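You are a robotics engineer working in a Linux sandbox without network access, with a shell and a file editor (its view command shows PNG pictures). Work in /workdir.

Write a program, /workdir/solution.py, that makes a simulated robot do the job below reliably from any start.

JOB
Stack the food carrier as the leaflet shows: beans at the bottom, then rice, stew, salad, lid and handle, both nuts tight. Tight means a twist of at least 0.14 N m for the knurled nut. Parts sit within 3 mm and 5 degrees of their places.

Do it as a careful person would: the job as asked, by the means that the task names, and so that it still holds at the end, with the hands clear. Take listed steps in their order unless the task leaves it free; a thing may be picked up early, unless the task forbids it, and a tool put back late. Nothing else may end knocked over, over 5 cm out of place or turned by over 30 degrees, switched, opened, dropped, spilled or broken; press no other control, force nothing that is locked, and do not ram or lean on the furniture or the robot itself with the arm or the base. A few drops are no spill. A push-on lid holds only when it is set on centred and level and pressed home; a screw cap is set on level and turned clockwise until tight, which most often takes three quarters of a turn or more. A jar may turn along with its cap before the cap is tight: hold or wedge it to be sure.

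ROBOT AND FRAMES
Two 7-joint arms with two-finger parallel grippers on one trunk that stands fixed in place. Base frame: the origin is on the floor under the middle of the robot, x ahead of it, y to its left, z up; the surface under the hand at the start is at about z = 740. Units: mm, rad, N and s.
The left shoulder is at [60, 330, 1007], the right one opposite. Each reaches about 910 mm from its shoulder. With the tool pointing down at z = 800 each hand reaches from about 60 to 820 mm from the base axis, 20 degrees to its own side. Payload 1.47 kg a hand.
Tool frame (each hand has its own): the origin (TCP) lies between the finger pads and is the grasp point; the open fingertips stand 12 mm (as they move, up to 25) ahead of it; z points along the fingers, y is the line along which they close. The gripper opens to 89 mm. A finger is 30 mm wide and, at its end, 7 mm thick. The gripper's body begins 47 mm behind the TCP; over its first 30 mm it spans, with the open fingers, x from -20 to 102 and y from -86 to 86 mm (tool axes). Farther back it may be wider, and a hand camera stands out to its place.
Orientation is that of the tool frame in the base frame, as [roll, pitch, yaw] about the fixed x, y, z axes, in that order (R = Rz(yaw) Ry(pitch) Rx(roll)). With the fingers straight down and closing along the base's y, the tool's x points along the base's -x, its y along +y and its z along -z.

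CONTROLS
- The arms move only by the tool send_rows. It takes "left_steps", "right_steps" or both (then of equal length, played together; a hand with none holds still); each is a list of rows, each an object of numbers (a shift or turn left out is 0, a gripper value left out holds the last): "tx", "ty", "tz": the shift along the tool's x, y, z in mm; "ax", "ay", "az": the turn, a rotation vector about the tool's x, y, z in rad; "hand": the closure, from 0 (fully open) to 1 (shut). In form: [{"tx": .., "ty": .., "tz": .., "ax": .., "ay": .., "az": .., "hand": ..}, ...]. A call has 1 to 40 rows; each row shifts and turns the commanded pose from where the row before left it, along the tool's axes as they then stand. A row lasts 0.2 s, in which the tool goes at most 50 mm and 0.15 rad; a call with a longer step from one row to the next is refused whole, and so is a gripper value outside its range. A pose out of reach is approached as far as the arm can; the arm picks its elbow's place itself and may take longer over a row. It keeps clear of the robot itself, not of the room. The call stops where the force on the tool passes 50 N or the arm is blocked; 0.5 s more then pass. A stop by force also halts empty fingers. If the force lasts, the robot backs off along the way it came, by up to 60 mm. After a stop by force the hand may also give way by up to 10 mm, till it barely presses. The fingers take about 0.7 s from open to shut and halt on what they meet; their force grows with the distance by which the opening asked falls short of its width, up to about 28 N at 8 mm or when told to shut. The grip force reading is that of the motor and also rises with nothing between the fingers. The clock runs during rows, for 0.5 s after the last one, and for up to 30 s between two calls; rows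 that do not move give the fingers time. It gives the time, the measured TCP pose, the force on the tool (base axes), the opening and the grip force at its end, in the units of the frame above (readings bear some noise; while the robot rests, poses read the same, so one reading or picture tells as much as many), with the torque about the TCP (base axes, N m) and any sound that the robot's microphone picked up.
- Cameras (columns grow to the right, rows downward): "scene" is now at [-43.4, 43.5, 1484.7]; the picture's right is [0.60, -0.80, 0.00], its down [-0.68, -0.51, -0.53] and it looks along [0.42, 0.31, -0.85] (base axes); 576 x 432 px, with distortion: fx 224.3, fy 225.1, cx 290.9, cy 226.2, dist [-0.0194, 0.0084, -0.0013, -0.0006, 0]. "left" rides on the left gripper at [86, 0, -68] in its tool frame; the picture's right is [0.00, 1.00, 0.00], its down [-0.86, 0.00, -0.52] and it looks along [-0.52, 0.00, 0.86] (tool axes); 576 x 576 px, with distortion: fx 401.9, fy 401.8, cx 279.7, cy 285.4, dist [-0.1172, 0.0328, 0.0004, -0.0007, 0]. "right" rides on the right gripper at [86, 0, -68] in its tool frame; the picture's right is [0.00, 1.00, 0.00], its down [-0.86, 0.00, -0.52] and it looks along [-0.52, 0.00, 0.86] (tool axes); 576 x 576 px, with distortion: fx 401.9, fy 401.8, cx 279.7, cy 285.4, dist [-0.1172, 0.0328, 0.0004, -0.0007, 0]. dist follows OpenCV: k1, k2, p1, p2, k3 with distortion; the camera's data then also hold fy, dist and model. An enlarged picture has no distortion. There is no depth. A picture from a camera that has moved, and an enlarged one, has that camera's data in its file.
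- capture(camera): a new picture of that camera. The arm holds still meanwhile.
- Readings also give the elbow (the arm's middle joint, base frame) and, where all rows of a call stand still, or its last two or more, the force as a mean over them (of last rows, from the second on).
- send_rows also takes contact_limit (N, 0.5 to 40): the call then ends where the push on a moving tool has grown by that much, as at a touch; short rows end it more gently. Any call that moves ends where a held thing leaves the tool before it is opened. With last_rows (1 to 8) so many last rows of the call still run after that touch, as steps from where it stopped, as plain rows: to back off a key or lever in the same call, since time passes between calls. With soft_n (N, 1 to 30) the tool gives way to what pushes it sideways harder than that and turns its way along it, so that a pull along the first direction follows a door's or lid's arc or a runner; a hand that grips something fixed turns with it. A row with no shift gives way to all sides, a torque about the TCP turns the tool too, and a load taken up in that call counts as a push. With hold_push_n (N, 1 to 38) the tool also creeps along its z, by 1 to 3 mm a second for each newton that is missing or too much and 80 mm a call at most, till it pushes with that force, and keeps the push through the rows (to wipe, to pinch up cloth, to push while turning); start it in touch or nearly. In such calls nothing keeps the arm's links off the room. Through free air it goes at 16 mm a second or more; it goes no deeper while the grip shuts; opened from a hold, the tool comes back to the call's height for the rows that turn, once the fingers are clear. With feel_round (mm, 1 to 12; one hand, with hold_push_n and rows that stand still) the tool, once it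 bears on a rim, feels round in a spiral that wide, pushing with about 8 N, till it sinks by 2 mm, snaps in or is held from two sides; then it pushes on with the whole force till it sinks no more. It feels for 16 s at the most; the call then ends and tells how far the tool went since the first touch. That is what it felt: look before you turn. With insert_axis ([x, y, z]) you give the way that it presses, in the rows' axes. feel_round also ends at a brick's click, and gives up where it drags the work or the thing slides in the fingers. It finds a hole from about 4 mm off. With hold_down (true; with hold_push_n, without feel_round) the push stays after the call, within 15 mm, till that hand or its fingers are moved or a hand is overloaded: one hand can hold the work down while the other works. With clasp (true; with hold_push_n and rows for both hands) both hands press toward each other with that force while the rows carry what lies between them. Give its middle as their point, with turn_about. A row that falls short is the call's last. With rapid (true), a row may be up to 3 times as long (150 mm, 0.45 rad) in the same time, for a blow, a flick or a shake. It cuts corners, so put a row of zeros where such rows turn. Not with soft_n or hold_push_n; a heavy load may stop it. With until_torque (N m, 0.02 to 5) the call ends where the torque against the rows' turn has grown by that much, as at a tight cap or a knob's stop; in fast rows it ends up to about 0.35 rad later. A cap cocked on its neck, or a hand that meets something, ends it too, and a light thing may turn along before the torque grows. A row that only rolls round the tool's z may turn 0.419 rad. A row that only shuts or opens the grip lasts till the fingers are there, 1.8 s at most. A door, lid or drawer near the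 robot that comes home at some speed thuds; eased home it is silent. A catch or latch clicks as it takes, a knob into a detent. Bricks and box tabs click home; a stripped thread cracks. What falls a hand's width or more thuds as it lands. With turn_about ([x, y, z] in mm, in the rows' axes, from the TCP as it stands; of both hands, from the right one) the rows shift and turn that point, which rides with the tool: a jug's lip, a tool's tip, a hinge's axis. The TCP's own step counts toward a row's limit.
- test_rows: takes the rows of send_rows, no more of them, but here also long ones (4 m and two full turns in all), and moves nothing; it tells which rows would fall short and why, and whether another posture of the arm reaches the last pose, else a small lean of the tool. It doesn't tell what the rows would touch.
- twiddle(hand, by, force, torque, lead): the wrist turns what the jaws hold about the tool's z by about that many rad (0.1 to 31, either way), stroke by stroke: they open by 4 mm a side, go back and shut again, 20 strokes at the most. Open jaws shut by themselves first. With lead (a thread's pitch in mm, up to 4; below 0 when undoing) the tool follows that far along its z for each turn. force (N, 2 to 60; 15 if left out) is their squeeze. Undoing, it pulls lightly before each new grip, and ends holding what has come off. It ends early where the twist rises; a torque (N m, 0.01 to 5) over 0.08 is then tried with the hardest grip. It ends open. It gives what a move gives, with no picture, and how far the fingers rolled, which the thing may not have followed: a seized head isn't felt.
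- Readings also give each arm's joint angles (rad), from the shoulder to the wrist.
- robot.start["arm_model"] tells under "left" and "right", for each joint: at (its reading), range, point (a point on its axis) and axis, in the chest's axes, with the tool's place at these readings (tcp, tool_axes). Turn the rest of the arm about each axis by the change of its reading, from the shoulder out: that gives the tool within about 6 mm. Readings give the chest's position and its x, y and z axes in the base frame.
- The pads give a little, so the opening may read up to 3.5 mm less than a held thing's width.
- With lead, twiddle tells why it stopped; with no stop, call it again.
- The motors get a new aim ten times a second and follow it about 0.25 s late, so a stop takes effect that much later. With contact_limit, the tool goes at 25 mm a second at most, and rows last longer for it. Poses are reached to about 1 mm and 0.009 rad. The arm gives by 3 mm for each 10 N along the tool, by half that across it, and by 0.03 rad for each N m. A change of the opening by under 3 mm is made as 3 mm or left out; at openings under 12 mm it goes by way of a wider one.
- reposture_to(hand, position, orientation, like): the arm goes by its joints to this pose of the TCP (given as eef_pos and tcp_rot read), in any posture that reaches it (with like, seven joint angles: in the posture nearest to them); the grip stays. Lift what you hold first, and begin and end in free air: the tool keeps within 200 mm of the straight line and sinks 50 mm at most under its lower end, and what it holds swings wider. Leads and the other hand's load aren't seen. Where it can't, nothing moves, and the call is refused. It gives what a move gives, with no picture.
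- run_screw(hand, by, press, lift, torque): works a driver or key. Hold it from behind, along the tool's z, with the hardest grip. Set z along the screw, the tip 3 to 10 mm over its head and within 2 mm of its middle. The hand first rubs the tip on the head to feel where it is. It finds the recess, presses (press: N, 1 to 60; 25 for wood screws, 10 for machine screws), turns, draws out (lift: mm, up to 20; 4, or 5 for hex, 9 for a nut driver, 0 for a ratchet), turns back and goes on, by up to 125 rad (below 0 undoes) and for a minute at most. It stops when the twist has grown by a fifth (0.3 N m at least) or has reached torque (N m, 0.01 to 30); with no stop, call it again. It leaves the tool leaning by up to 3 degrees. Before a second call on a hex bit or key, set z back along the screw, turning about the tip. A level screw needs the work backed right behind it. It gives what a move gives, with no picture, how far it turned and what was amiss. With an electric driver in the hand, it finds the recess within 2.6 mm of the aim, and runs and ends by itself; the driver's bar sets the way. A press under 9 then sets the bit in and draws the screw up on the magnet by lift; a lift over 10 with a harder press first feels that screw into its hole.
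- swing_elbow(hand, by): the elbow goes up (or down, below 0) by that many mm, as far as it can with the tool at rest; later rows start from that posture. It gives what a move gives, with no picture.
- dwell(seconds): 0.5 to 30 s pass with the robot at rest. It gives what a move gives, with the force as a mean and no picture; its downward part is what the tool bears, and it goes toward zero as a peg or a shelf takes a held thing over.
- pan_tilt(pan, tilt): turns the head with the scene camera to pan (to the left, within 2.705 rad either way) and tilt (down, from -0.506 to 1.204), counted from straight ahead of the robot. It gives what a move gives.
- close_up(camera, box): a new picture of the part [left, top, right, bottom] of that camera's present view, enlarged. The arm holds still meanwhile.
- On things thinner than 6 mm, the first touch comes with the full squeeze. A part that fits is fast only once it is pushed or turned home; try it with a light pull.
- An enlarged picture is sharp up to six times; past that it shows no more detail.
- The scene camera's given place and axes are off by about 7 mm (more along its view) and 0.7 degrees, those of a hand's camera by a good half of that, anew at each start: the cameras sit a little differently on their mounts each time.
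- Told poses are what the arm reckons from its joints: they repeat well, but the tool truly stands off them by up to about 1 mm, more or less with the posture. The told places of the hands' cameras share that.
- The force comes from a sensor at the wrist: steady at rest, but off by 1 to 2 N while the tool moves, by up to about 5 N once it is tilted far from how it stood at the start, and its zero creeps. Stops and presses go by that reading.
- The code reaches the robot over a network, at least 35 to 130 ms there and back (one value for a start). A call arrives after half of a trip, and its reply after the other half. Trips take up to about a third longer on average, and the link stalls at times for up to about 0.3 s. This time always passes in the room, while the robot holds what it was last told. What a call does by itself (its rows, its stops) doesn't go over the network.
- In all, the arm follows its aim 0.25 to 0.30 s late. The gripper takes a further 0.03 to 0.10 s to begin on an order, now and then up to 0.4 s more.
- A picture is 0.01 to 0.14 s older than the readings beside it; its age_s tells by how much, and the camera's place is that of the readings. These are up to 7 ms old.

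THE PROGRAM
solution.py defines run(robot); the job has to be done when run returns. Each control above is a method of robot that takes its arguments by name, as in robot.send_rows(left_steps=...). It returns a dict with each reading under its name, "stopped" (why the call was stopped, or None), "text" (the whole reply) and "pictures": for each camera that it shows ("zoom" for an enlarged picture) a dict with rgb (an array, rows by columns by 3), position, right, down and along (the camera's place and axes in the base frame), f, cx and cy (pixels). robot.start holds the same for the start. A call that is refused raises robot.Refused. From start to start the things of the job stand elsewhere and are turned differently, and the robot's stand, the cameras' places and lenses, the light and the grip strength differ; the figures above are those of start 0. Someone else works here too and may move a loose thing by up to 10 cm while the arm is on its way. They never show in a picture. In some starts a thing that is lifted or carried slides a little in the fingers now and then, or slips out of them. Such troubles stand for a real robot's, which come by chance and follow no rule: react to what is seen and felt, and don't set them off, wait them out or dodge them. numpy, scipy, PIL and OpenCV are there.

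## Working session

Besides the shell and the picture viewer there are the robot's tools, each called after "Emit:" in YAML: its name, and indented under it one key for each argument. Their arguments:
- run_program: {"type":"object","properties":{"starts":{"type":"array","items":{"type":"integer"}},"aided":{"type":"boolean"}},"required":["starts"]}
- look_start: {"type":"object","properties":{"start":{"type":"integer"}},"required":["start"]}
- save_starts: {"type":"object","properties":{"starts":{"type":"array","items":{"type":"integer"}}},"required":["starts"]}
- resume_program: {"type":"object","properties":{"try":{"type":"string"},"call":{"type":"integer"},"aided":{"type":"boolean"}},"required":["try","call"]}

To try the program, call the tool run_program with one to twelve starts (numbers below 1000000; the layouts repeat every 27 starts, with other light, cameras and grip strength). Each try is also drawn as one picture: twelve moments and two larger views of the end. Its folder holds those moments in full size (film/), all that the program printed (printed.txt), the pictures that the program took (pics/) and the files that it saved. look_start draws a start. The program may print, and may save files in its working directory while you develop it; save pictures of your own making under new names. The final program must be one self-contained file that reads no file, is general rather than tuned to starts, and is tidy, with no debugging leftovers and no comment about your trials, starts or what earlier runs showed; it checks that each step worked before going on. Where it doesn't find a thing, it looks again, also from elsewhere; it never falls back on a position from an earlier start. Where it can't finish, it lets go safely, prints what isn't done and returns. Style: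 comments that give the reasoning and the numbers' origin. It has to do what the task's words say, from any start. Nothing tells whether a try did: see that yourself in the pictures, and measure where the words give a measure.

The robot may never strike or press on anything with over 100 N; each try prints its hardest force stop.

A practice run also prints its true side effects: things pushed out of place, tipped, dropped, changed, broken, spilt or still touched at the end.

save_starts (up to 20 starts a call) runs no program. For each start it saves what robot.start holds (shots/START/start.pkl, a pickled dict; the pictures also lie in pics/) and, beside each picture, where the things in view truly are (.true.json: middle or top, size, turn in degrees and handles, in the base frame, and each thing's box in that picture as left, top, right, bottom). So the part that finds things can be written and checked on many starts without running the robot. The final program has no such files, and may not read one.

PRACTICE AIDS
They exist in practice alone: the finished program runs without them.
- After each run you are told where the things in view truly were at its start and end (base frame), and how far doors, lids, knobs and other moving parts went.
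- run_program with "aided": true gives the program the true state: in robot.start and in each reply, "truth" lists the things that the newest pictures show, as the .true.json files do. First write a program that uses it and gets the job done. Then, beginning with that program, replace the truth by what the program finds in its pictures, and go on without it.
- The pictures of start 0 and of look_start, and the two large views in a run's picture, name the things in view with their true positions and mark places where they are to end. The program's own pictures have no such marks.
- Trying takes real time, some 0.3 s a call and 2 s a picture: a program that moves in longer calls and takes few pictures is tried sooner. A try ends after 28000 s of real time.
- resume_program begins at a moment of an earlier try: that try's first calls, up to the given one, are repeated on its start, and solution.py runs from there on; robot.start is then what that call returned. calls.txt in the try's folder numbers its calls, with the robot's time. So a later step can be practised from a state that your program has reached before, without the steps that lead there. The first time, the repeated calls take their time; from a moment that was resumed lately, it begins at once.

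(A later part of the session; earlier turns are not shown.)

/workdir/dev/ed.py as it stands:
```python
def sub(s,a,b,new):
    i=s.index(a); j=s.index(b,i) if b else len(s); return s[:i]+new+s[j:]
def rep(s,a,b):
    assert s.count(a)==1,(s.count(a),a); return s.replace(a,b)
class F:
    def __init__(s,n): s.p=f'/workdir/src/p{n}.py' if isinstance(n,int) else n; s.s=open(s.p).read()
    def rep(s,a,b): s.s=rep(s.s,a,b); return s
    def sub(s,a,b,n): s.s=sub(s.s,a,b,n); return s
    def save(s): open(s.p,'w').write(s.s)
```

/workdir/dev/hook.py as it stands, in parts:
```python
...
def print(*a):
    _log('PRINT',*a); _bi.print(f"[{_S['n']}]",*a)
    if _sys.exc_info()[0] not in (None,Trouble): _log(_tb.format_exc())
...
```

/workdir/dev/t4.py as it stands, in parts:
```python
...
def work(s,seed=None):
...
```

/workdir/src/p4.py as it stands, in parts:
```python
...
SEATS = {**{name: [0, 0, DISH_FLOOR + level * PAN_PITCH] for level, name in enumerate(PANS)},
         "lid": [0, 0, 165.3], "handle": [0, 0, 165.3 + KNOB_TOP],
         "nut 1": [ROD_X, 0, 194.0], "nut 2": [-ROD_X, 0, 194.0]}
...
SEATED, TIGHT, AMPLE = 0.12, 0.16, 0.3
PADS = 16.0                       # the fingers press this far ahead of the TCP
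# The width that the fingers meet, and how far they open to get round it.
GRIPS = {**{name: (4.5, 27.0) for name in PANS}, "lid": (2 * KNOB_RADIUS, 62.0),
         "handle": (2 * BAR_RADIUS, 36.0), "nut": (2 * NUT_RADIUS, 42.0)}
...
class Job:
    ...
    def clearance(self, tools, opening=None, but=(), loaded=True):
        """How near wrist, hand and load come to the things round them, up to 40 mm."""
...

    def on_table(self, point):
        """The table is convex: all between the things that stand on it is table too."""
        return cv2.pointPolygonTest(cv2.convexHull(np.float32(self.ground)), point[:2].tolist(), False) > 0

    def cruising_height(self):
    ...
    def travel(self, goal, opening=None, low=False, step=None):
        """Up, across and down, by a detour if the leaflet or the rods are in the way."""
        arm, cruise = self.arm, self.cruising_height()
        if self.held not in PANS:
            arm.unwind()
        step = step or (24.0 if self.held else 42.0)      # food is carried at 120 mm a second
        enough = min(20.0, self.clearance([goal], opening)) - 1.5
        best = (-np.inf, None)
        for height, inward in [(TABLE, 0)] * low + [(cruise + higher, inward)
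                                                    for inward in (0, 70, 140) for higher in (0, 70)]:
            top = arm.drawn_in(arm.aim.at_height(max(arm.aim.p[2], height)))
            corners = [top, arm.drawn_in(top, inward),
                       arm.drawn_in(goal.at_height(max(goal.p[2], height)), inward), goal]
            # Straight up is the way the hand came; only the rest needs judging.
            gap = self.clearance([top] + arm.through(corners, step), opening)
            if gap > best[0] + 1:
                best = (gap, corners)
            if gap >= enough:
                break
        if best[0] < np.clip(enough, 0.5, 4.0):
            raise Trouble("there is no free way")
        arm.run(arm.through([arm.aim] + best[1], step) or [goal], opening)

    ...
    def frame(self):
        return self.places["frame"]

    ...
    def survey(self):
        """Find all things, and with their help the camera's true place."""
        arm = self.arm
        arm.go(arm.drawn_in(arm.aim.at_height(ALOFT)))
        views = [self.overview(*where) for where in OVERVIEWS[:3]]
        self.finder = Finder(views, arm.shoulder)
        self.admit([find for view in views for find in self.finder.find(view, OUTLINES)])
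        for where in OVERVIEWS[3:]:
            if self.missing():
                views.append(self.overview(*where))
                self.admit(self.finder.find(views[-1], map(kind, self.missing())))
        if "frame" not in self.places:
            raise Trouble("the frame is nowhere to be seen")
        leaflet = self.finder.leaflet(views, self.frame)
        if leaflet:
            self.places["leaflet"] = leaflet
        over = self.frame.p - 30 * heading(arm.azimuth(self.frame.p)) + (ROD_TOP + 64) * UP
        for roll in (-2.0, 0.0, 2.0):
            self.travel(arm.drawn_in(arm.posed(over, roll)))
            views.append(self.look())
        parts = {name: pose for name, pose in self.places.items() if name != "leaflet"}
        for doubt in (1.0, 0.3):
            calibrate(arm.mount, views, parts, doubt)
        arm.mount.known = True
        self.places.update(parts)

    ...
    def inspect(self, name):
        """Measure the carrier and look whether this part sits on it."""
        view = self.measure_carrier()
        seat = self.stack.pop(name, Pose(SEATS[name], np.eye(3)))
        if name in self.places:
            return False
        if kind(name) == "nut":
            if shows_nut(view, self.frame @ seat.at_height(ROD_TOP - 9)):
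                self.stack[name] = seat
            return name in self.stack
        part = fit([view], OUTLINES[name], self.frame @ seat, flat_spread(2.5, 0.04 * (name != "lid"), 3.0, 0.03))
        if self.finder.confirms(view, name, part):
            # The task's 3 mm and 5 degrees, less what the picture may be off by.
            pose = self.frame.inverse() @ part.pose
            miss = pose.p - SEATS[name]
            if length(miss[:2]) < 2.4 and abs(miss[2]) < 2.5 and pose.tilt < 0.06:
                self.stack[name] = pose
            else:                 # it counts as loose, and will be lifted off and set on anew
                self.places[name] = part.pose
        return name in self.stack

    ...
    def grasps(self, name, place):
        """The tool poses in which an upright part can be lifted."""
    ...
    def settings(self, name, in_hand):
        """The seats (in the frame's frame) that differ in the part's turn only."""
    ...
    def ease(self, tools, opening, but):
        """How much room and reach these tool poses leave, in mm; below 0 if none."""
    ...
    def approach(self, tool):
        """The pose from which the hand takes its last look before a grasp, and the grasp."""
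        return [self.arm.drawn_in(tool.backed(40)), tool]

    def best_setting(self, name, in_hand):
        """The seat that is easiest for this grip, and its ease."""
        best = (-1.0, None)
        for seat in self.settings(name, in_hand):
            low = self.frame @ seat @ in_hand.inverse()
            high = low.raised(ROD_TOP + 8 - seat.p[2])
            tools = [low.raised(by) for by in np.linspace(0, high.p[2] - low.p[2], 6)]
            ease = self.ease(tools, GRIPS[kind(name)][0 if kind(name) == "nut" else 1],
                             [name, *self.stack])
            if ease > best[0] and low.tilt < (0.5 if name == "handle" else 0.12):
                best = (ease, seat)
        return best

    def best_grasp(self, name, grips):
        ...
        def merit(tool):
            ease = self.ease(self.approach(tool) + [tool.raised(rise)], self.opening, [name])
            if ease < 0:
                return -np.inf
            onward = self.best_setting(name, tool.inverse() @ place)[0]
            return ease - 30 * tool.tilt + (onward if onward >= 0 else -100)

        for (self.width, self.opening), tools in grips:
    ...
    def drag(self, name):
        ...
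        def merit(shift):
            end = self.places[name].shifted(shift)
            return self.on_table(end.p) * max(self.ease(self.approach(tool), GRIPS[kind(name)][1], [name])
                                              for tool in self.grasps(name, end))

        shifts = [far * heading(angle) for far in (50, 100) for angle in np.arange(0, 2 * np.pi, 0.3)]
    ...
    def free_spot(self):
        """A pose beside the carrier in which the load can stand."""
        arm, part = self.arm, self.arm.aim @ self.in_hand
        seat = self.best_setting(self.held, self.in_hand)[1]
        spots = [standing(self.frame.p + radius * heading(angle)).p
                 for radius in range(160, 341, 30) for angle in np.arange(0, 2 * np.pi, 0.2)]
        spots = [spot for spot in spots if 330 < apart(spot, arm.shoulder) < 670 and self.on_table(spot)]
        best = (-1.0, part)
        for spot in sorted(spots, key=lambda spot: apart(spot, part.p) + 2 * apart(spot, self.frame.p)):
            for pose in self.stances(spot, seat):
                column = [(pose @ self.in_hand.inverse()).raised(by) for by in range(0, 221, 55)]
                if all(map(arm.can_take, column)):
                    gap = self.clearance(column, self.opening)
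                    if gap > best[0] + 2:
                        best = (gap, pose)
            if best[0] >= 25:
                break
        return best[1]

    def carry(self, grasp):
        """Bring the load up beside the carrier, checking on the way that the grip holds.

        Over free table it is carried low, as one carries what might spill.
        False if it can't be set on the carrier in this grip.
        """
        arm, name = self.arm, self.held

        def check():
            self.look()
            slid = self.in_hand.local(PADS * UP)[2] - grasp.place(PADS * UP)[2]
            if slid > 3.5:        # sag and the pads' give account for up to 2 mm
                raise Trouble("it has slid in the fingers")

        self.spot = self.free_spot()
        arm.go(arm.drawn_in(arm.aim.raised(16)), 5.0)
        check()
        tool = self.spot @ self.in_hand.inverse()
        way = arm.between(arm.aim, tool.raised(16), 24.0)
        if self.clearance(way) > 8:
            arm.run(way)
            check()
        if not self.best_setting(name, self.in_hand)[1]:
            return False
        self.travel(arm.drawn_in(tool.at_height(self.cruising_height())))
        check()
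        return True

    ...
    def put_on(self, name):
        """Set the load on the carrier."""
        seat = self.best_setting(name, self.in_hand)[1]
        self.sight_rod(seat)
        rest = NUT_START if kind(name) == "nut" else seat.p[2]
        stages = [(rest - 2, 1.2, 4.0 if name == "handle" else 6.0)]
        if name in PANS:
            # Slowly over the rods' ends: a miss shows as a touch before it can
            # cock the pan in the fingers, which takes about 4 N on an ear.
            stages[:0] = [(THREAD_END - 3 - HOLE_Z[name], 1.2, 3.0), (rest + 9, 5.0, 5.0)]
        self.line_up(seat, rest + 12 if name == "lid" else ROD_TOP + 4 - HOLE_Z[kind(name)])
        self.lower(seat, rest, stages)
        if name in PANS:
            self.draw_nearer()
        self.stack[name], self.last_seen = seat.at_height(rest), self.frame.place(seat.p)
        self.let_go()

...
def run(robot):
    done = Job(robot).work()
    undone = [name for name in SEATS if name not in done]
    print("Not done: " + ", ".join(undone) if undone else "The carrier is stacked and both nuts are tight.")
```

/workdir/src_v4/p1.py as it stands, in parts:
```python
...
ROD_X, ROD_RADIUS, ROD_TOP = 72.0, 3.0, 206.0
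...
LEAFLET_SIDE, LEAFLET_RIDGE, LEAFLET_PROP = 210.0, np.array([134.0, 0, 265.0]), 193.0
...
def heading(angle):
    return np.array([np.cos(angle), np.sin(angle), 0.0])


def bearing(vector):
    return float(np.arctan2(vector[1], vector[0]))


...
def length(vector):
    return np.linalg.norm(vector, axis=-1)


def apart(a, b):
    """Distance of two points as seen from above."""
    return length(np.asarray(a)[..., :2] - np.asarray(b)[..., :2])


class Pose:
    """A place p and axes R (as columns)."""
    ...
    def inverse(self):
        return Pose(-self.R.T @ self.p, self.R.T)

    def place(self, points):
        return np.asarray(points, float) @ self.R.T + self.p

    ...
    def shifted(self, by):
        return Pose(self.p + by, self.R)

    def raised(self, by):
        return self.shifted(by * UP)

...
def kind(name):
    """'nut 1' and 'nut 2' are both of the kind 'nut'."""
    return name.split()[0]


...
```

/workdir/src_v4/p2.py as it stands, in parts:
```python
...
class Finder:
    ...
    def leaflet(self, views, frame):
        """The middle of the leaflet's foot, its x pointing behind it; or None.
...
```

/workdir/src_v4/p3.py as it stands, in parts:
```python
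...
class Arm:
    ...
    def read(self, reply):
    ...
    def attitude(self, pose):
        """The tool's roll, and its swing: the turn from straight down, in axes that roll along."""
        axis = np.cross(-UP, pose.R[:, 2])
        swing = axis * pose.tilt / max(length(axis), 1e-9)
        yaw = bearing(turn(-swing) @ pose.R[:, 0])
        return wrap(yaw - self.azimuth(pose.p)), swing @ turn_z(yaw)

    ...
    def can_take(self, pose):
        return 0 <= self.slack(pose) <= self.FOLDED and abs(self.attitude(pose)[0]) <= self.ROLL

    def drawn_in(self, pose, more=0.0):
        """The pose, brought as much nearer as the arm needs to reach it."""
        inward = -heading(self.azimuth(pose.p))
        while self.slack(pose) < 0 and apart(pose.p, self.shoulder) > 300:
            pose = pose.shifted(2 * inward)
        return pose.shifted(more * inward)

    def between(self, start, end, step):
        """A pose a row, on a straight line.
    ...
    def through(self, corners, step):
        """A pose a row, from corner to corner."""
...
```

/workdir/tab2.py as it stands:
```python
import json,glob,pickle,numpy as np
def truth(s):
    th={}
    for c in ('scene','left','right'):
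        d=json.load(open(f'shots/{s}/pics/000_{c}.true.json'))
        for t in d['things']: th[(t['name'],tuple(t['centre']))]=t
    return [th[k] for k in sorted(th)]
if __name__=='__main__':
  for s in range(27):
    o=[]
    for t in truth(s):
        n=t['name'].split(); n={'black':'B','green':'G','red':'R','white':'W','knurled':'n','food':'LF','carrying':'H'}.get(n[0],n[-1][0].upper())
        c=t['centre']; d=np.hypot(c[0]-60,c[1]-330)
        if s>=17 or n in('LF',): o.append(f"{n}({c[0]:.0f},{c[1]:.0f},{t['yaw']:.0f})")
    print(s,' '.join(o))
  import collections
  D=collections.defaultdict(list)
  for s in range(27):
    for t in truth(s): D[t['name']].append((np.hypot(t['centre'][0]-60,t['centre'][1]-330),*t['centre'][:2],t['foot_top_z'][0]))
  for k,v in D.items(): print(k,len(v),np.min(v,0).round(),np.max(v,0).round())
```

View /workdir/pics/m.png

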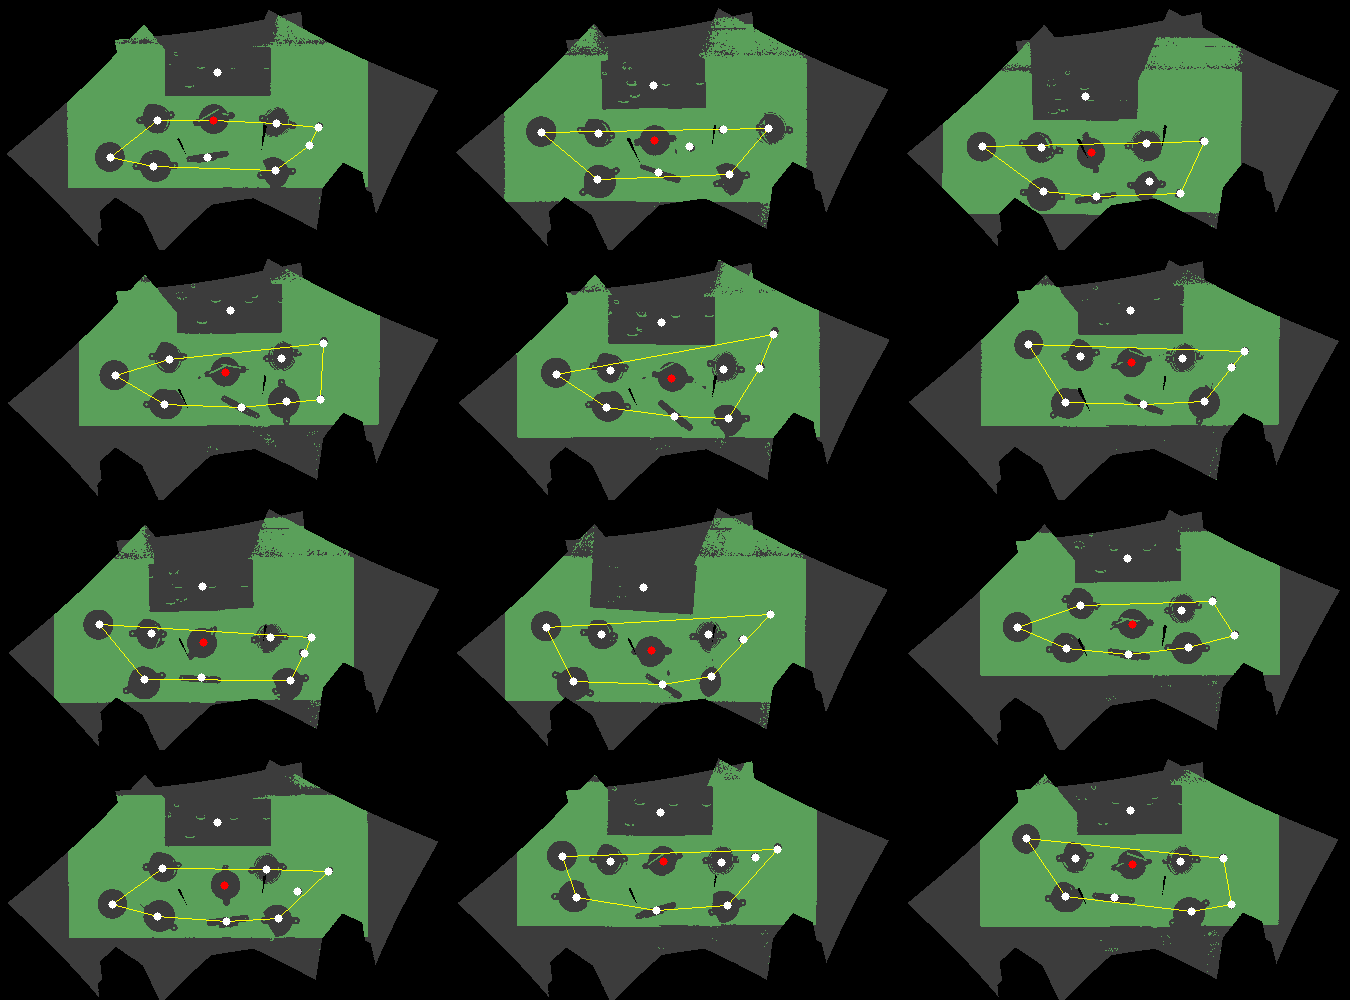

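```bash
cd /workdir/dev && cat > /tmp/e.py <<'EOF'
from ed import F
F(4).rep('''    def on_table(self, point):
        """The table is convex: all between the things that stand on it is table too."""
        return cv2.pointPolygonTest(cv2.convexHull(np.float32(self.ground)), point[:2].tolist(), False) > 0
''','''    def inland(self, point):
        """How far a point is from the table's edge at the least; below 0 if it may be past it.

        The table is convex: all between the things that stand on it is table too.
        """
        return cv2.pointPolygonTest(cv2.convexHull(np.float32(self.ground)), point[:2].tolist(), True)
''').rep('''            return self.on_table(end.p) * max(self.ease(self.approach(tool), GRIPS[kind(name)][1], [name])
                                              for tool in self.grasps(name, end))
''','''            return (self.inland(end.p) > 0) * max(self.ease(self.approach(tool), GRIPS[kind(name)][1], [name])
                                                  for tool in self.grasps(name, end))
''').rep('''        """A pose beside the carrier in which the load can stand."""
''','''        """A pose beside the carrier in which the load can stand.

        The load is raised there, and what falls bounces: so keep off the table's edge.
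        """
''').rep('''        spots = [spot for spot in spots if 330 < apart(spot, arm.shoulder) < 670 and self.on_table(spot)]
        best = (-1.0, part)
        for spot in sorted(spots, key=lambda spot: apart(spot, part.p) + 2 * apart(spot, self.frame.p)):
''','''        spots = [spot for spot in spots if 330 < apart(spot, arm.shoulder) < 670 and self.inland(spot) > 0]
        spots.sort(key=lambda spot: apart(spot, part.p) + 2 * apart(spot, self.frame.p) - 3 * self.inland(spot))
        best = (-1.0, part)
        for spot in spots:
''').rep('''            self.places["leaflet"] = leaflet
''','''            self.places["leaflet"] = leaflet
            self.ground += [leaflet.place([LEAFLET_PROP, side * LEAFLET_SIDE, 0])[:2] for side in (1, -1)]
''').rep('''            # The task's 3 mm and 5 degrees, less what the picture may be off by.
            pose = self.frame.inverse() @ part.pose
            miss = pose.p - SEATS[name]
            if length(miss[:2]) < 2.4 and abs(miss[2]) < 2.5 and pose.tilt < 0.06:
''','''            # The task's 3 mm and 5 degrees, less what the picture may be off by.  All
            # but the lid only have to be on the rods, which leave them less play than that.
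            pose = self.frame.inverse() @ part.pose
            miss = pose.p - SEATS[name]
            if length(miss[:2]) < (2.4 if name == "lid" else 4.0) and abs(miss[2]) < 2.5 and pose.tilt < 0.06:
''').save()
EOF
PYTHONPATH=. python3 /tmp/e.py; grep -n on_table ../src/*.py t*.py; cat t4.py
```

```text
exec(open('/workdir/dev/lib.py').read())
from tab2 import truth
os.chdir('/workdir')
class FF:
    def confirms(s,*a): return True
class Fake:
    def __init__(s,st): s.start=st
def follow(s,poses,opening=None,**k):
    global LOG
    rows=s.rows(poses)
    assert max(np.hypot(np.hypot(r['ax'],r['ay']),r['az']) for r in rows)<.15 and max(length([r['tx'],r['ty'],r['tz']]) for r in rows)<50
    LOG['slack']=min(LOG['slack'],min(s.slack(p) for p in poses)); LOG['t']+=.2*len(poses)+.6
    s.aim=s.pose=poses[-1]; s.last_joint=s.attitude(s.aim)[0]; LOG['roll']=max(LOG['roll'],max(abs(s.attitude(p)[0]) for p in poses))
    if opening is not None: s.opening=opening if opening else GRIPS[kind(LOG['name'])][0]
    return False
Arm.follow=follow
Job.look=lambda s:None; Job.refresh=lambda s,v:None
def fit(views,outline,guess,spread): return Fit(guess,1,1)
_fs=Job.free_spot
def fs(s):
    r=_fs(s); t=r@s.in_hand.inverse(); a=s.arm
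    LOG['c']=f"({apart(r.p,s.frame.p):.0f},g{s.clearance([t.raised(b) for b in range(0,221,55)]):.0f},w{s.clearance(a.between(a.aim.raised(16),t.raised(16),24)):.0f})"; return r
Job.free_spot=fs
Job.screw=lambda s,n:None
Job.inspect=lambda s,n:(s.measure_rods(),n in s.stack)[1]
Job.find_tip=lambda s,v,p:p
shows_nut=lambda v,p:False
_sd=Job.set_down
def sd(s):
    n=s.held; _sd(s); s.places[n]=s.spot; LOG['c']+='+'
Job.set_down=sd
def work(s,seed=None):
    global LOG
    LOG=dict(slack=99,t=0,roll=0)
    st=pickle.load(open(f'shots/{s}/start.pkl','rb')); j=Job(Fake(st)); j.finder=FF(); T=truth(s)
    if s==0: T=T+[dict(name='carrier lid',centre=[650,900,0],yaw=0,foot_top_z=[740])]
    for t in T:
        if t['name'] in NM:
            n=NM[t['name']]; j.places[n if n!='nut' else f'nut {1+("nut 1" in j.places)}']=tpose(t)
    j.places.pop('leaflet',0); j.ground=[p.p[:2] for p in j.places.values()]
    j.places['leaflet']=standing([max(j.frame.p[0]+95,min(j.places['rice'].p[0],j.places['salad'].p[0])+75),j.frame.p[1]])
    a=j.arm; a.aim=a.pose=a.posed(a.at(.1,580,1120)); a.last_joint=0; a.mount.known=True; o=f'{s}:'; f0=j.frame.p; t0=time.time()
    for name in SEATS:
        LOG['name']=name; j.last_seen=None; o+=' '+name[:2]
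        if not j.insist(name,3,j.assemble,name): o+=' FAIL'; break
        o+=LOG.pop('c','')
    j.park()
    return o+f" moved{apart(f0,j.frame.p):.0f} slack{LOG['slack']:.0f} roll{LOG['roll']:.1f} t{LOG['t']:.0f} cpu{time.time()-t0:.0f}"
if __name__=='__main__': pmap(work,range(27))
```

```bash
cd /workdir/dev && python3 - <<'EOF'
s=open('t4.py').read()
s=s.replace('''    LOG['c']=f"({apart(r.p,s.frame.p):.0f},g{s.clearance([t.raised(b) for b in range(0,221,55)]):.0f},w{s.clearance(a.between(a.aim.raised(16),t.raised(16),24)):.0f})"; return r''','''    w=s.clearance(a.between(a.aim.raised(16),t.raised(16),24)); up=r.p if w>8 else (a.aim@s.in_hand).p
    LOG['c']=f"({apart(r.p,s.frame.p):.0f},g{s.clearance([t.raised(b) for b in range(0,221,55)]):.0f},{'e' if w>8 else 'X'}{up[0]-LOG['edge']:.0f})"; return r''')
s=s.replace('''    a=j.arm; a.aim''','''    LOG['edge']=min(p[0] for p in j.ground)-75; j.ground+=[j.places['leaflet'].place([LEAFLET_PROP,q*LEAFLET_SIDE,0])[:2] for q in(1,-1)]
    a=j.arm; a.aim''')
open('t4.py','w').write(s)
EOF
timeout 550 python3 t4.py
```

```text
0: be(190,g27,e153) ri(190,g27,X276) st(190,g29,e198) sa(190,g40,e256) li(190,g40,e234) ha(160,g25,X128) nu(190,g40,e256) nu(190,g40,e256) moved0 slack1 roll1.5 t298 cpu3
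1: be(250,g40,e157) ri(220,g27,X259) st(220,g40,e228) sa(250,g40,e157) li(190,g40,e228) ha(190,g36,X104) nu(190,g40,e213) nu(190,g40,e213) moved0 slack1 roll1.6 t298 cpu4
2: be(280,g32,e115) ri(160,g26,e247) st(160,g34,e247) sa(160,g38,e234) li(160,g35,e247) ha(160,g33,X75) nu(160,g35,e234) nu(160,g35,e234) moved0 slack1 roll1.5 t311 cpu3
3: be(280,g33,e131) ri(250,g34,X268) st(220,g40,e211) sa(220,g40,e236) li(190,g40,e211) ha(220,g40,e236) nu(190,g40,e234) nu(190,g40,e234) moved0 slack1 roll2.1 t317 cpu3
4: be(160,g33,e130) ri(160,g33,X267) st(190,g26,e229) sa(190,g32,e252) li(190,g40,e229) ha(160,g28,X82) nu(190,g40,e214) nu(190,g38,e214) moved0 slack0 roll1.7 t308 cpu3
5: be(280,g40,e108) ri(280,g40,X268) st(190,g31,e166) sa(190,g39,e224) li(190,g39,e202) ha(160,g25,X75) nu(190,g40,e224) nu(190,g40,e224) moved0 slack0 roll1.9 t314 cpu3
6: be(220,g33,e83) ri(220,g33,X263) st(220,g40,e221) sa(160,g40,e209) li(190,g37,e221) ha(160,g31,X86) nu(160,g36,e209) nu(160,g35,e209) moved0 slack1 roll1.5 t297 cpu3
7: be(190,g26,e118) ri(190,g28,e243) st(190,g28,e243) sa(280,g25,e290) li(190,g37,e243) ha(190,g39,X75) nu(190,g40,e228) nu(190,g38,e228) moved0 slack0 roll2.4 t301 cpu3
8: be(160,g27,e119) ri(160,g27,X272) st(190,g30,e229) sa(220,g40,e216) li(190,g40,e229) ha(190,g29,X75) nu(190,g40,e214) nu(190,g40,e214) moved0 slack0 roll1.6 t308 cpu3
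9: be(220,g30,e110) ri(160,g40,e245) st(160,g40,e245) sa(160,g40,e232) li(160,g35,e245) ha(160,g27,X75) nu(160,g27,e263) nu(160,g26,e263) moved0 slack1 roll1.5 t292 cpu2
10: be(190,g33,e148) ri(160,g27,e154) st(220,g40,e180) sa(190,g40,e251) li(190,g40,e193) ha(160,g27,X75) nu(190,g40,e251) nu(190,g40,e251) moved0 slack0 roll1.5 t311 cpu3
11: be(190,g30,e138) ri(160,g27,X285) st(220,g31,e212) sa(190,g33,e241) li(190,g40,e256) ha(190,g33,X129) nu(190,g40,e241) nu(190,g40,e241) moved0 slack0 roll1.5 t314 cpu3
12: be(190,g35,e100) ri(220,g32,e233) st(220,g30,e233) sa(160,g28,e221) li(190,g40,e233) ha(190,g30,X90) nu(160,g35,e190) nu(160,g33,e190) moved11 slack0 roll1.5 t316 cpu3
13: be(220,g20,e97) ri(280,g25,X281) st(160,g40,e209) sa(160,g40,e228) li(190,g36,e246) ha(160,g33,X75) nu(160,g39,e228) nu(160,g39,e228) moved27 slack0 roll1.5 t333 cpu3
14: be(160,g26,e158) ri(160,g26,X293) st(220,g40,e230) sa(220,g40,e211) li(190,g40,e230) ha(160,g25,X75) nu(190,g40,e253) nu(190,g40,e253) moved0 slack0 roll1.5 t332 cpu4
15: be(280,g23,e128) ri(280,g23,X259) st(160,g27,e209) sa(220,g40,e233) li(190,g40,e208) ha(160,g27,X81) nu(190,g37,e231) nu(190,g36,e231) moved0 slack0 roll1.6 t281 cpu2
16: be(160,g40,e121) ri(160,g40,e221) st(160,g40,e221) sa(160,g26,e240) li(190,g40,e220) ha(160,g33,e221) nu(160,g33,e240) nu(160,g33,e240) moved0 slack1 roll1.6 t328 cpu3
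17: be(250,g26,e122) ri(250,g26,X287) st(190,g28,e231) sa(250,g40,e221) li(190,g37,e231) ha(190,g34,X75) nu(190,g38,e216) nu(190,g40,e216) moved0 slack20 roll1.9 t298 cpu4
18: be(250,g32,e112) ri(250,g32,X271) st(160,g26,e208) sa(220,g40,e250) li(190,g40,e232) ha(190,g36,e217) nu(190,g40,e254) nu(190,g39,e254) moved0 slack0 roll1.8 t311 cpu3
19: be(160,g30,e108) ri(220,g40,e222) st(220,g40,e222) sa(160,g29,e242) li(190,g40,e222) ha(190,g40,X80) nu(160,g34,e210) nu(160,g36,e210) moved7 slack0 roll1.5 t330 cpu4
20: be(160,g40,e143) ri(190,g37,e264) st(190,g37,e264) sa(160,g26,e252) li(190,g40,e264) ha(160,g31,X75) nu(160,g31,e221) nu(160,g34,e221) moved0 slack0 roll1.6 t292 cpu3
21: be(220,g33,e136) ri(160,g33,e239) st(190,g26,e238) sa(160,g36,e226) li(160,g35,e239) ha(160,g32,X75) nu(160,g35,e226) nu(160,g35,e226) moved0 slack1 roll1.6 t306 cpu3
22: be(190,g26,e143) ri(190,g26,X270) st(220,g40,e217) sa(190,g31,e246) li(190,g39,e224) ha(160,g25,X113) nu(190,g40,e246) nu(190,g40,e246) moved0 slack0 roll1.6 t291 cpu3
23: be(250,g27,e145) ri(280,g37,e204) st(160,g33,e174) sa(220,g40,e243) li(190,g40,e225) ha(160,g28,e174) nu(190,g39,e247) nu(190,g40,e247) moved0 slack0 roll1.6 t320 cpu3
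24: be(160,g25,e160) ri(160,g25,X257) st(190,g35,e159) sa(190,g35,e217) li(190,g39,e195) ha(190,g35,X94) nu(190,g40,e217) nu(190,g40,e217) moved0 slack0 roll1.5 t332 cpu4
25: be(280,g25,e162) ri(250,g32,X308) st(160,g40,e232) sa(160,g34,e251) li(160,g29,e264) ha(160,g40,e219) nu(160,g38,e251) nu(160,g38,e251) moved11 slack0 roll1.5 t335 cpu3
26: be(220,g37,e182) ri(250,g34,X249) st(190,g40,e164) sa(310,g28,e295) li(190,g26,e239) ha(190,g31,X75) nu(190,g34,e224) nu(190,g40,e224) moved0 slack12 roll1.9 t306 cpu4
```

```bash
cd /workdir/dev && cat > /tmp/e.py <<'EOF'
from ed import F
F(4).rep('''        tool = self.spot @ self.in_hand.inverse()
        way = arm.between(arm.aim, tool.raised(16), 24.0)
        if self.clearance(way) > 8:
            arm.run(way)
            check()
''','''        tool = self.spot @ self.in_hand.inverse()
        way = self.low_way(tool.raised(16))
        if way:
            arm.run(way)
            check()
''').rep('''    def carry(self, grasp):
''','''    def low_way(self, goal):
        """A free way just over the table, bent round the carrier if need be; or None."""
        arm = self.arm
        ways = [arm.between(arm.aim, goal, CARRYING_STEP)]
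        middle = ways[0][len(ways[0]) // 2]
        for bend in (40, 80, 120):
            corner = middle.shifted(bend * heading(bearing((middle @ self.in_hand).p - self.frame.p)))
            if arm.can_take(corner) and self.inland((corner @ self.in_hand).p) > -20:
                ways.append(arm.through([arm.aim, corner, goal], CARRYING_STEP))
        return next((way for way in ways if self.clearance(way) > 8), None)

    def carry(self, grasp):
''').rep('''        step = step or (24.0 if self.held else 42.0)      # food is carried at 120 mm a second
''','''        step = step or (CARRYING_STEP if self.held else 42.0)
''').rep('''PADS = 16.0 ''','''CARRYING_STEP = 24.0              # a row; so food is carried at 120 mm a second
PADS = 16.0 ''').save()
EOF
PYTHONPATH=. python3 /tmp/e.py; python3 - <<'EOF'
s=open('t4.py').read()
s=s.replace("w=s.clearance(a.between(a.aim.raised(16),t.raised(16),24));","k=a.aim; a.aim=a.drawn_in(k.raised(16)); w=9*bool(s.low_way(t.raised(16))); a.aim=k;")
open('t4.py','w').write(s)
EOF
timeout 550 python3 t4.py | sed 's/,g[0-9]*//g; s/ nu(.*)//'
```

```text
0: be(190,e153) ri(190,X276) st(190,e198) sa(190,e256) li(190,e234) ha(160,e228) moved0 slack1 roll1.5 t298 cpu3
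1: be(250,e157) ri(220,X259) st(220,e228) sa(250,e157) li(190,e228) ha(190,e266) moved0 slack1 roll1.6 t298 cpu4
2: be(280,e115) ri(160,e247) st(160,e247) sa(160,e234) li(160,e247) ha(160,e234) moved0 slack1 roll1.5 t311 cpu3
3: be(280,e131) ri(250,X268) st(220,e211) sa(220,e236) li(190,e211) ha(220,e236) moved0 slack1 roll2.1 t317 cpu3
4: be(160,e130) ri(160,X267) st(190,e229) sa(190,e252) li(190,e229) ha(160,e168) moved0 slack0 roll1.7 t309 cpu3
5: be(280,e108) ri(280,X268) st(190,e166) sa(190,e224) li(190,e202) ha(160,e196) moved0 slack0 roll1.9 t315 cpu3
6: be(220,e83) ri(220,X263) st(220,e221) sa(160,e209) li(190,e221) ha(160,e222) moved0 slack1 roll1.5 t298 cpu3
7: be(190,e118) ri(190,e243) st(190,e243) sa(280,e290) li(190,e243) ha(190,X75) moved0 slack0 roll2.4 t301 cpu3
8: be(160,e119) ri(160,X272) st(190,e229) sa(220,e216) li(190,e229) ha(190,e229) moved0 slack0 roll1.6 t308 cpu3
9: be(220,e110) ri(160,e245) st(160,e245) sa(160,e232) li(160,e245) ha(160,e245) moved0 slack1 roll1.5 t292 cpu2
10: be(190,e148) ri(160,e154) st(220,e180) sa(190,e251) li(190,e193) ha(160,e223) moved0 slack0 roll1.5 t312 cpu3
11: be(190,e138) ri(160,X285) st(220,e212) sa(190,e241) li(190,e256) ha(190,X129) moved0 slack0 roll1.5 t314 cpu3
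12: be(190,e100) ri(220,e233) st(220,e233) sa(160,e221) li(190,e233) ha(190,e233) moved11 slack0 roll1.5 t316 cpu3
13: be(220,e97) ri(280,X281) st(160,e209) sa(160,e228) li(190,e246) ha(160,e228) moved27 slack0 roll1.5 t334 cpu3
14: be(160,e158) ri(160,X293) st(220,e230) sa(220,e211) li(190,e230) ha(160,X75) moved0 slack0 roll1.5 t332 cpu3
15: be(280,e128) ri(280,X259) st(160,e209) sa(220,e233) li(190,e208) ha(160,e209) moved0 slack0 roll1.6 t283 cpu2
16: be(160,e121) ri(160,e221) st(160,e221) sa(160,e240) li(190,e220) ha(160,e221) moved0 slack1 roll1.6 t328 cpu3
17: be(250,e122) ri(250,X287) st(190,e231) sa(250,e221) li(190,e231) ha(190,e268) moved0 slack20 roll1.9 t298 cpu3
18: be(250,e112) ri(250,X271) st(160,e208) sa(220,e250) li(190,e232) ha(190,e217) moved0 slack0 roll1.8 t311 cpu3
19: be(160,e108) ri(220,e222) st(220,e222) sa(160,e242) li(190,e222) ha(190,e222) moved7 slack0 roll1.5 t331 cpu3
20: be(160,e143) ri(190,e264) st(190,e264) sa(160,e252) li(190,e264) ha(160,e133) moved0 slack0 roll1.6 t293 cpu3
21: be(220,e136) ri(160,e239) st(190,e238) sa(160,e226) li(160,e239) ha(160,X75) moved0 slack1 roll1.6 t306 cpu3
22: be(190,e143) ri(190,X270) st(220,e217) sa(190,e246) li(190,e224) ha(160,e218) moved0 slack0 roll1.6 t292 cpu3
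23: be(250,e145) ri(280,e204) st(160,e174) sa(220,e243) li(190,e225) ha(160,e174) moved0 slack0 roll1.6 t320 cpu3
24: be(160,e160) ri(160,X257) st(190,e159) sa(190,e217) li(190,e195) ha(190,X94) moved0 slack0 roll1.5 t332 cpu4
25: be(280,e162) ri(250,X308) st(160,e232) sa(160,e251) li(160,e264) ha(160,e219) moved11 slack0 roll1.5 t335 cpu3
26: be(220,e182) ri(250,X249) st(190,e164) sa(310,e295) li(190,e239) ha(190,X75) moved0 slack12 roll1.9 t306 cpu4
```

```bash
cd /workdir/dev && cat > t13.py <<'EOF'
exec(open('/workdir/dev/t4.py').read().split("if __name__")[0])
_lw=Job.low_way
def lw(s,goal):
    r=_lw(s,goal); a=s.arm
    if s.held=='handle' and not r:
        w=a.between(a.aim,goal,24); P=lambda t:(t@s.in_hand)
        print('start',(P(a.aim).p-s.frame.p)[:2].round(),round(np.degrees(P(a.aim).yaw)),'goal',(P(goal).p-s.frame.p)[:2].round(),round(np.degrees(P(goal).yaw)),'frame',round(np.degrees(s.frame.yaw)),'tilt',round(a.aim.tilt,2),[round(s.clearance([t])) for t in w],'unloaded',round(s.clearance(w,loaded=False)))
    return r
Job.low_way=lw
for s in (7,11,14,21,24,26): work(s)
EOF
python3 t13.py | uniq
```

```text
start [-136.  -47.] 60 goal [ 69. 177.] -88 frame -88 tilt 0.0 [11, 0, 0, 0, 0, 0, 0, 0, 0, 0, 0, 0, 0, 0, 0, 0, 0, 0, 0, 0, 3, 2, 2, 8, 20, 37, 40] unloaded 0
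start [-133.   71.] -97 goal [ -21. -189.] 98 frame -82 tilt 0.0 [18, 10, 0, 0, 0, 0, 0, 0, 0, 0, 0, 0, 0, 0, 0, 4, 8, 12, 26, 40, 35] unloaded 0
start [-161.   -1.] -87 goal [-67. 145.] 85 frame -95 tilt 0.0 [33, 28, 25, 25, 8, 0, 0, 0, 0, 0, 0, 0, 11, 12, 14, 19, 21, 21, 23, 23, 21, 25] unloaded 0
start [-169.  -15.] -98 goal [ -18. -159.] -157 frame 23 tilt 0.0 [6, 0, 0, 0, 0, 0, 1, 25, 35] unloaded 0
start [-144.  -25.] -122 goal [ -21. -189.] 99 frame -81 tilt 0.0 [10, 0, 0, 0, 0, 0, 0, 3, 10, 15, 18, 17, 22, 22, 24, 32, 40, 37] unloaded 0
start [-132.  -52.] -103 goal [ 69. 177.] -95 frame -95 tilt 0.2 [9, 0, 0, 0, 0, 0, 0, 0, 0, 0, 4, 20, 36] unloaded 0
```

```bash
cd /workdir/dev && cat > /tmp/e.py <<'EOF'
from ed import F
F(4).rep('''    def best_setting(self, name, in_hand):
        """The seat that is easiest for this grip, and its ease."""
        best = (-1.0, None)
        for seat in self.settings(name, in_hand):
            low = self.frame @ seat @ in_hand.inverse()
            high = low.raised(ROD_TOP + 8 - seat.p[2])
            tools = [low.raised(by) for by in np.linspace(0, high.p[2] - low.p[2], 6)]
            ease = self.ease(tools, GRIPS[kind(name)][0 if kind(name) == "nut" else 1],
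                             [name, *self.stack])
            if ease > best[0] and low.tilt < (0.5 if name == "handle" else 0.12):
                best = (ease, seat)
        return best
''','''    def best_setting(self, name, in_hand, start):
        """The ease of the seat that is easiest to get to in this grip, from this tool pose, and that seat."""
        best = (-100.0, None)
        for seat in self.settings(name, in_hand):
            low = self.frame @ seat @ in_hand.inverse()
            tools = [low.raised(by) for by in np.linspace(0, ROD_TOP + 8 - seat.p[2], 6)]
            ease = self.ease(tools, GRIPS[kind(name)][0 if kind(name) == "nut" else 1], [name, *self.stack])
            if ease >= 0 and low.tilt < (0.5 if name == "handle" else 0.12):
                # Where all else is alike, the load isn't swung round for nothing.
                ease -= 0.7 * abs(self.arm.attitude(low)[0] - self.arm.attitude(start)[0])
                best = max(best, (ease, seat), key=lambda pair: pair[0])
        return best

    def seat_for_load(self):
        return self.best_setting(self.held, self.in_hand, self.arm.aim)[1]
''').rep('''            onward = self.best_setting(name, tool.inverse() @ place)[0]
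            return ease - 30 * tool.tilt + (onward if onward >= 0 else -100)
''','''            return ease - 30 * tool.tilt + self.best_setting(name, tool.inverse() @ place, tool)[0]
''').rep('''        seat = self.best_setting(self.held, self.in_hand)[1]
''','''        seat = self.seat_for_load()
''').rep('''        if not self.best_setting(name, self.in_hand)[1]:
''','''        if not self.seat_for_load():
''').rep('''        seat = self.best_setting(name, self.in_hand)[1]
''','''        seat = self.seat_for_load()
''').rep('''        arm, name = self.arm, self.held

        def check():''','''        arm = self.arm

        def check():''').rep('''        for bend in (40, 80, 120):
            corner = middle.shifted(bend * heading(bearing((middle @ self.in_hand).p - self.frame.p)))
            if arm.can_take(corner) and self.inland((corner @ self.in_hand).p) > -20:
                ways.append(arm.through([arm.aim, corner, goal], CARRYING_STEP))
''','''        away = heading(bearing((middle @ self.in_hand).p - self.frame.p))
        for corner in (Pose(middle.p + bend * away, pose.R) for bend in (40, 80, 120) for pose in (middle, arm.aim)):
            if arm.can_take(corner) and self.inland((corner @ self.in_hand).p) > -20:
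                ways.append(arm.through([arm.aim, corner, goal], CARRYING_STEP))
''').save()
EOF
PYTHONPATH=. python3 /tmp/e.py; grep -n "best_setting" ../src/p4.py; timeout 550 python3 t4.py | sed 's/,g[0-9]*//g; s/ nu(.*)//'; python3 t13.py | uniq
```

```text
437:    def best_setting(self, name, in_hand, start):
451:        return self.best_setting(self.held, self.in_hand, self.arm.aim)[1]
463:            return ease - 30 * tool.tilt + self.best_setting(name, tool.inverse() @ place, tool)[0]
0: be(190,e153) ri(190,X276) st(190,e198) sa(190,e256) li(190,e234) ha(190,e256) moved0 slack1 roll1.9 t295 cpu3
1: be(250,e157) ri(220,X259) st(220,e228) sa(250,e157) li(190,e228) ha(190,e266) moved0 slack1 roll1.6 t298 cpu4
2: be(280,e115) ri(160,e247) st(160,e247) sa(160,e234) li(160,e247) ha(160,e234) moved0 slack1 roll1.5 t311 cpu3
3: be(280,e131) ri(250,X268) st(220,e211) sa(220,e236) li(190,e211) ha(220,e236) moved0 slack1 roll2.1 t317 cpu4
4: be(160,e130) ri(160,X267) st(190,e229) sa(190,e252) li(190,e229) ha(160,e168) moved0 slack0 roll1.7 t309 cpu4
5: be(280,e108) ri(280,X268) st(190,e166) sa(190,e224) li(190,e202) ha(190,e224) moved0 slack0 roll2.0 t313 cpu3
6: be(220,e83) ri(250,e220) st(220,e221) sa(160,e209) li(190,e221) ha(160,e222) moved0 slack8 roll1.8 t294 cpu3
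7: be(190,e118) ri(190,e243) st(190,e243) sa(280,e290) li(190,e243) ha(190,X75) moved0 slack0 roll2.4 t296 cpu3
8: be(160,e119) ri(160,X272) st(190,e229) sa(220,e216) li(190,e229) ha(190,e229) moved0 slack0 roll1.6 t308 cpu4
9: be(220,e110) ri(160,e245) st(160,e245) sa(160,e232) li(160,e245) ha(160,e232) moved0 slack1 roll1.6 t296 cpu2
10: be(190,e148) ri(160,e154) st(220,e180) sa(190,e251) li(190,e193) ha(160,e223) moved0 slack0 roll1.6 t309 cpu3
11: be(190,e138) ri(160,X285) st(220,e212) sa(190,e241) li(190,e256) ha(160,e144) moved0 slack0 roll1.6 t307 cpu3
12: be(190,e100) ri(220,e233) st(190,e233) sa(160,e221) li(190,e233) ha(190,e233) moved11 slack0 roll1.9 t312 cpu3
13: be(220,e97) ri(280,X281) st(160,e209) sa(160,e228) li(190,e246) ha(160,e228) moved27 slack0 roll1.5 t334 cpu4
14: be(160,e158) ri(160,X293) st(220,e230) sa(220,e211) li(190,e230) ha(160,e131) moved0 slack0 roll1.6 t332 cpu4
15: be(280,e128) ri(280,X259) st(160,e209) sa(220,e233) li(190,e208) ha(160,e209) moved0 slack0 roll1.6 t283 cpu3
16: be(160,e121) ri(160,e221) st(160,e221) sa(160,e240) li(190,e220) ha(160,e221) moved0 slack1 roll1.6 t328 cpu3
17: be(250,e122) ri(250,X287) st(190,e231) sa(250,e221) li(190,e231) ha(190,e268) moved0 slack20 roll1.9 t298 cpu4
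18: be(250,e112) ri(250,X271) st(160,e208) sa(220,e250) li(190,e232) ha(190,e217) moved0 slack0 roll1.8 t311 cpu3
19: be(160,e108) ri(220,e222) st(220,e222) sa(160,e242) li(190,e222) ha(190,e222) moved7 slack0 roll1.9 t332 cpu4
20: be(160,e143) ri(190,e264) st(190,e264) sa(160,e252) li(190,e264) ha(190,e264) moved0 slack0 roll1.7 t291 cpu3
21: be(220,e136) ri(160,e239) st(190,e238) sa(160,e226) li(160,e239) ha(160,e226) moved0 slack1 roll1.6 t306 cpu3
22: be(190,e143) ri(190,X270) st(220,e217) sa(190,e246) li(190,e224) ha(160,e218) moved0 slack0 roll1.6 t292 cpu3
23: be(250,e145) ri(280,e204) st(160,e174) sa(220,e243) li(190,e225) ha(160,e174) moved0 slack0 roll1.6 t320 cpu3
24: be(160,e160) ri(160,X257) st(190,e159) sa(190,e217) li(190,e195) ha(160,e160) moved0 slack0 roll1.9 t330 cpu4
25: be(280,e162) ri(250,X308) st(160,e232) sa(160,e251) li(160,e264) ha(160,e219) moved11 slack0 roll1.5 t335 cpu4
26: be(220,e182) ri(250,X249) st(190,e164) sa(220,e226) li(190,e239) ha(190,X75) moved0 slack19 roll1.9 t301 cpu4
start [-136.  -47.] 60 goal [ 69. 177.] 92 frame -88 tilt 0.0 [1, 0, 0, 0, 0, 0, 0, 0, 0, 0, 0, 8, 34] unloaded 0
start [-132.  -52.] -103 goal [ 69. 177.] -95 frame -95 tilt 0.2 [9, 0, 0, 0, 0, 0, 0, 0, 0, 0, 4, 20, 36] unloaded 0
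```

```bash
cd /workdir/dev && cat > /tmp/e.py <<'EOF'
from ed import F
F(4).rep('''        spots.sort(key=lambda spot: apart(spot, part.p) + 2 * apart(spot, self.frame.p) - 3 * self.inland(spot))
''','''        spots.sort(key=lambda spot: apart(spot, part.p) + 2 * apart(spot, self.frame.p)
                   - 3 * min(self.inland(spot), 120))
''').save()
EOF
PYTHONPATH=. python3 /tmp/e.py; timeout 550 python3 t4.py | sed 's/,g[0-9]*//g; s/ nu(.*)//; s/ slack.*//'; python3 t13.py | uniq
```

```text
0: be(190,e153) ri(190,X276) st(190,e198) sa(160,e228) li(190,e234) ha(160,e199) moved0
1: be(250,e157) ri(220,X259) st(220,e228) sa(250,e157) li(190,e228) ha(190,e266) moved0
2: be(280,e115) ri(160,e247) st(160,e216) sa(160,e234) li(160,e247) ha(160,X75) moved0
3: be(280,e131) ri(250,X268) st(220,e211) sa(220,e236) li(190,e211) ha(160,e168) moved0
4: be(160,e130) ri(160,X267) st(190,e229) sa(190,e252) li(190,e229) ha(190,e229) moved0
5: be(280,e108) ri(280,X268) st(190,e166) sa(160,e196) li(190,e202) ha(160,e167) moved0
6: be(220,e83) ri(250,e220) st(220,e221) sa(160,e209) li(190,e221) ha(160,e191) moved0
7: be(190,e118) ri(190,e243) st(190,e243) sa(280,e290) li(190,e205) ha(190,e265) moved0
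8: be(160,e119) ri(160,X272) st(190,e229) sa(220,e216) li(190,e229) ha(190,e229) moved0
9: be(220,e110) ri(160,e245) st(160,e213) sa(160,e232) li(160,e213) ha(160,e200) moved0
10: be(190,e148) ri(160,e154) st(220,e180) sa(160,e223) li(190,e193) ha(160,e223) moved0
11: be(190,e138) ri(160,X285) st(220,e212) sa(160,e213) li(190,e256) ha(160,e144) moved0
12: be(190,e100) ri(220,e233) st(190,e233) sa(160,e221) li(190,e233) ha(190,e233) moved11
13: be(220,e97) ri(280,X281) st(160,e209) sa(160,e228) li(190,e246) ha(160,e228) moved27
14: be(160,e158) ri(160,X293) st(220,e230) sa(220,e211) li(190,e230) ha(160,e158) moved0
15: be(280,e128) ri(280,X259) st(160,e209) sa(220,e233) li(190,e208) ha(160,e209) moved0
16: be(160,e121) ri(160,e221) st(160,e221) sa(160,e240) li(190,e220) ha(160,e221) moved0
17: be(250,e122) ri(250,X287) st(190,e231) sa(250,e221) li(190,e231) ha(190,e268) moved0
18: be(250,e112) ri(250,X271) st(160,e208) sa(190,e217) li(190,e232) ha(160,e170) moved0
19: be(160,e108) ri(220,e222) st(220,e222) sa(160,e242) li(190,e222) ha(190,e222) moved7
20: be(160,e143) ri(190,e264) st(190,e264) sa(160,e252) li(190,e264) ha(160,e133) moved0
21: be(220,e136) ri(160,e239) st(190,e201) sa(160,e226) li(160,e239) ha(160,X75) moved0
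22: be(190,e143) ri(190,X270) st(190,e188) sa(160,e218) li(190,e224) ha(160,e218) moved0
23: be(250,e145) ri(280,e204) st(160,e174) sa(220,e243) li(190,e225) ha(160,e174) moved0
24: be(160,e160) ri(160,X257) st(190,e159) sa(190,e217) li(190,e195) ha(160,e160) moved0
25: be(280,e162) ri(250,X308) st(160,e232) sa(160,e251) li(160,e264) ha(160,e219) moved11
26: be(220,e182) ri(250,X249) st(190,e164) sa(220,e226) li(190,e239) ha(190,X75) moved0
start [-169.  -15.] -98 goal [ -49. -152.] -157 frame 23 tilt 0.0 [8, 0, 0, 0, 0, 0, 11, 37] unloaded 0
start [-132.  -52.] -103 goal [ 69. 177.] -95 frame -95 tilt 0.2 [9, 0, 0, 0, 0, 0, 0, 0, 0, 0, 4, 20, 36] unloaded 0
```

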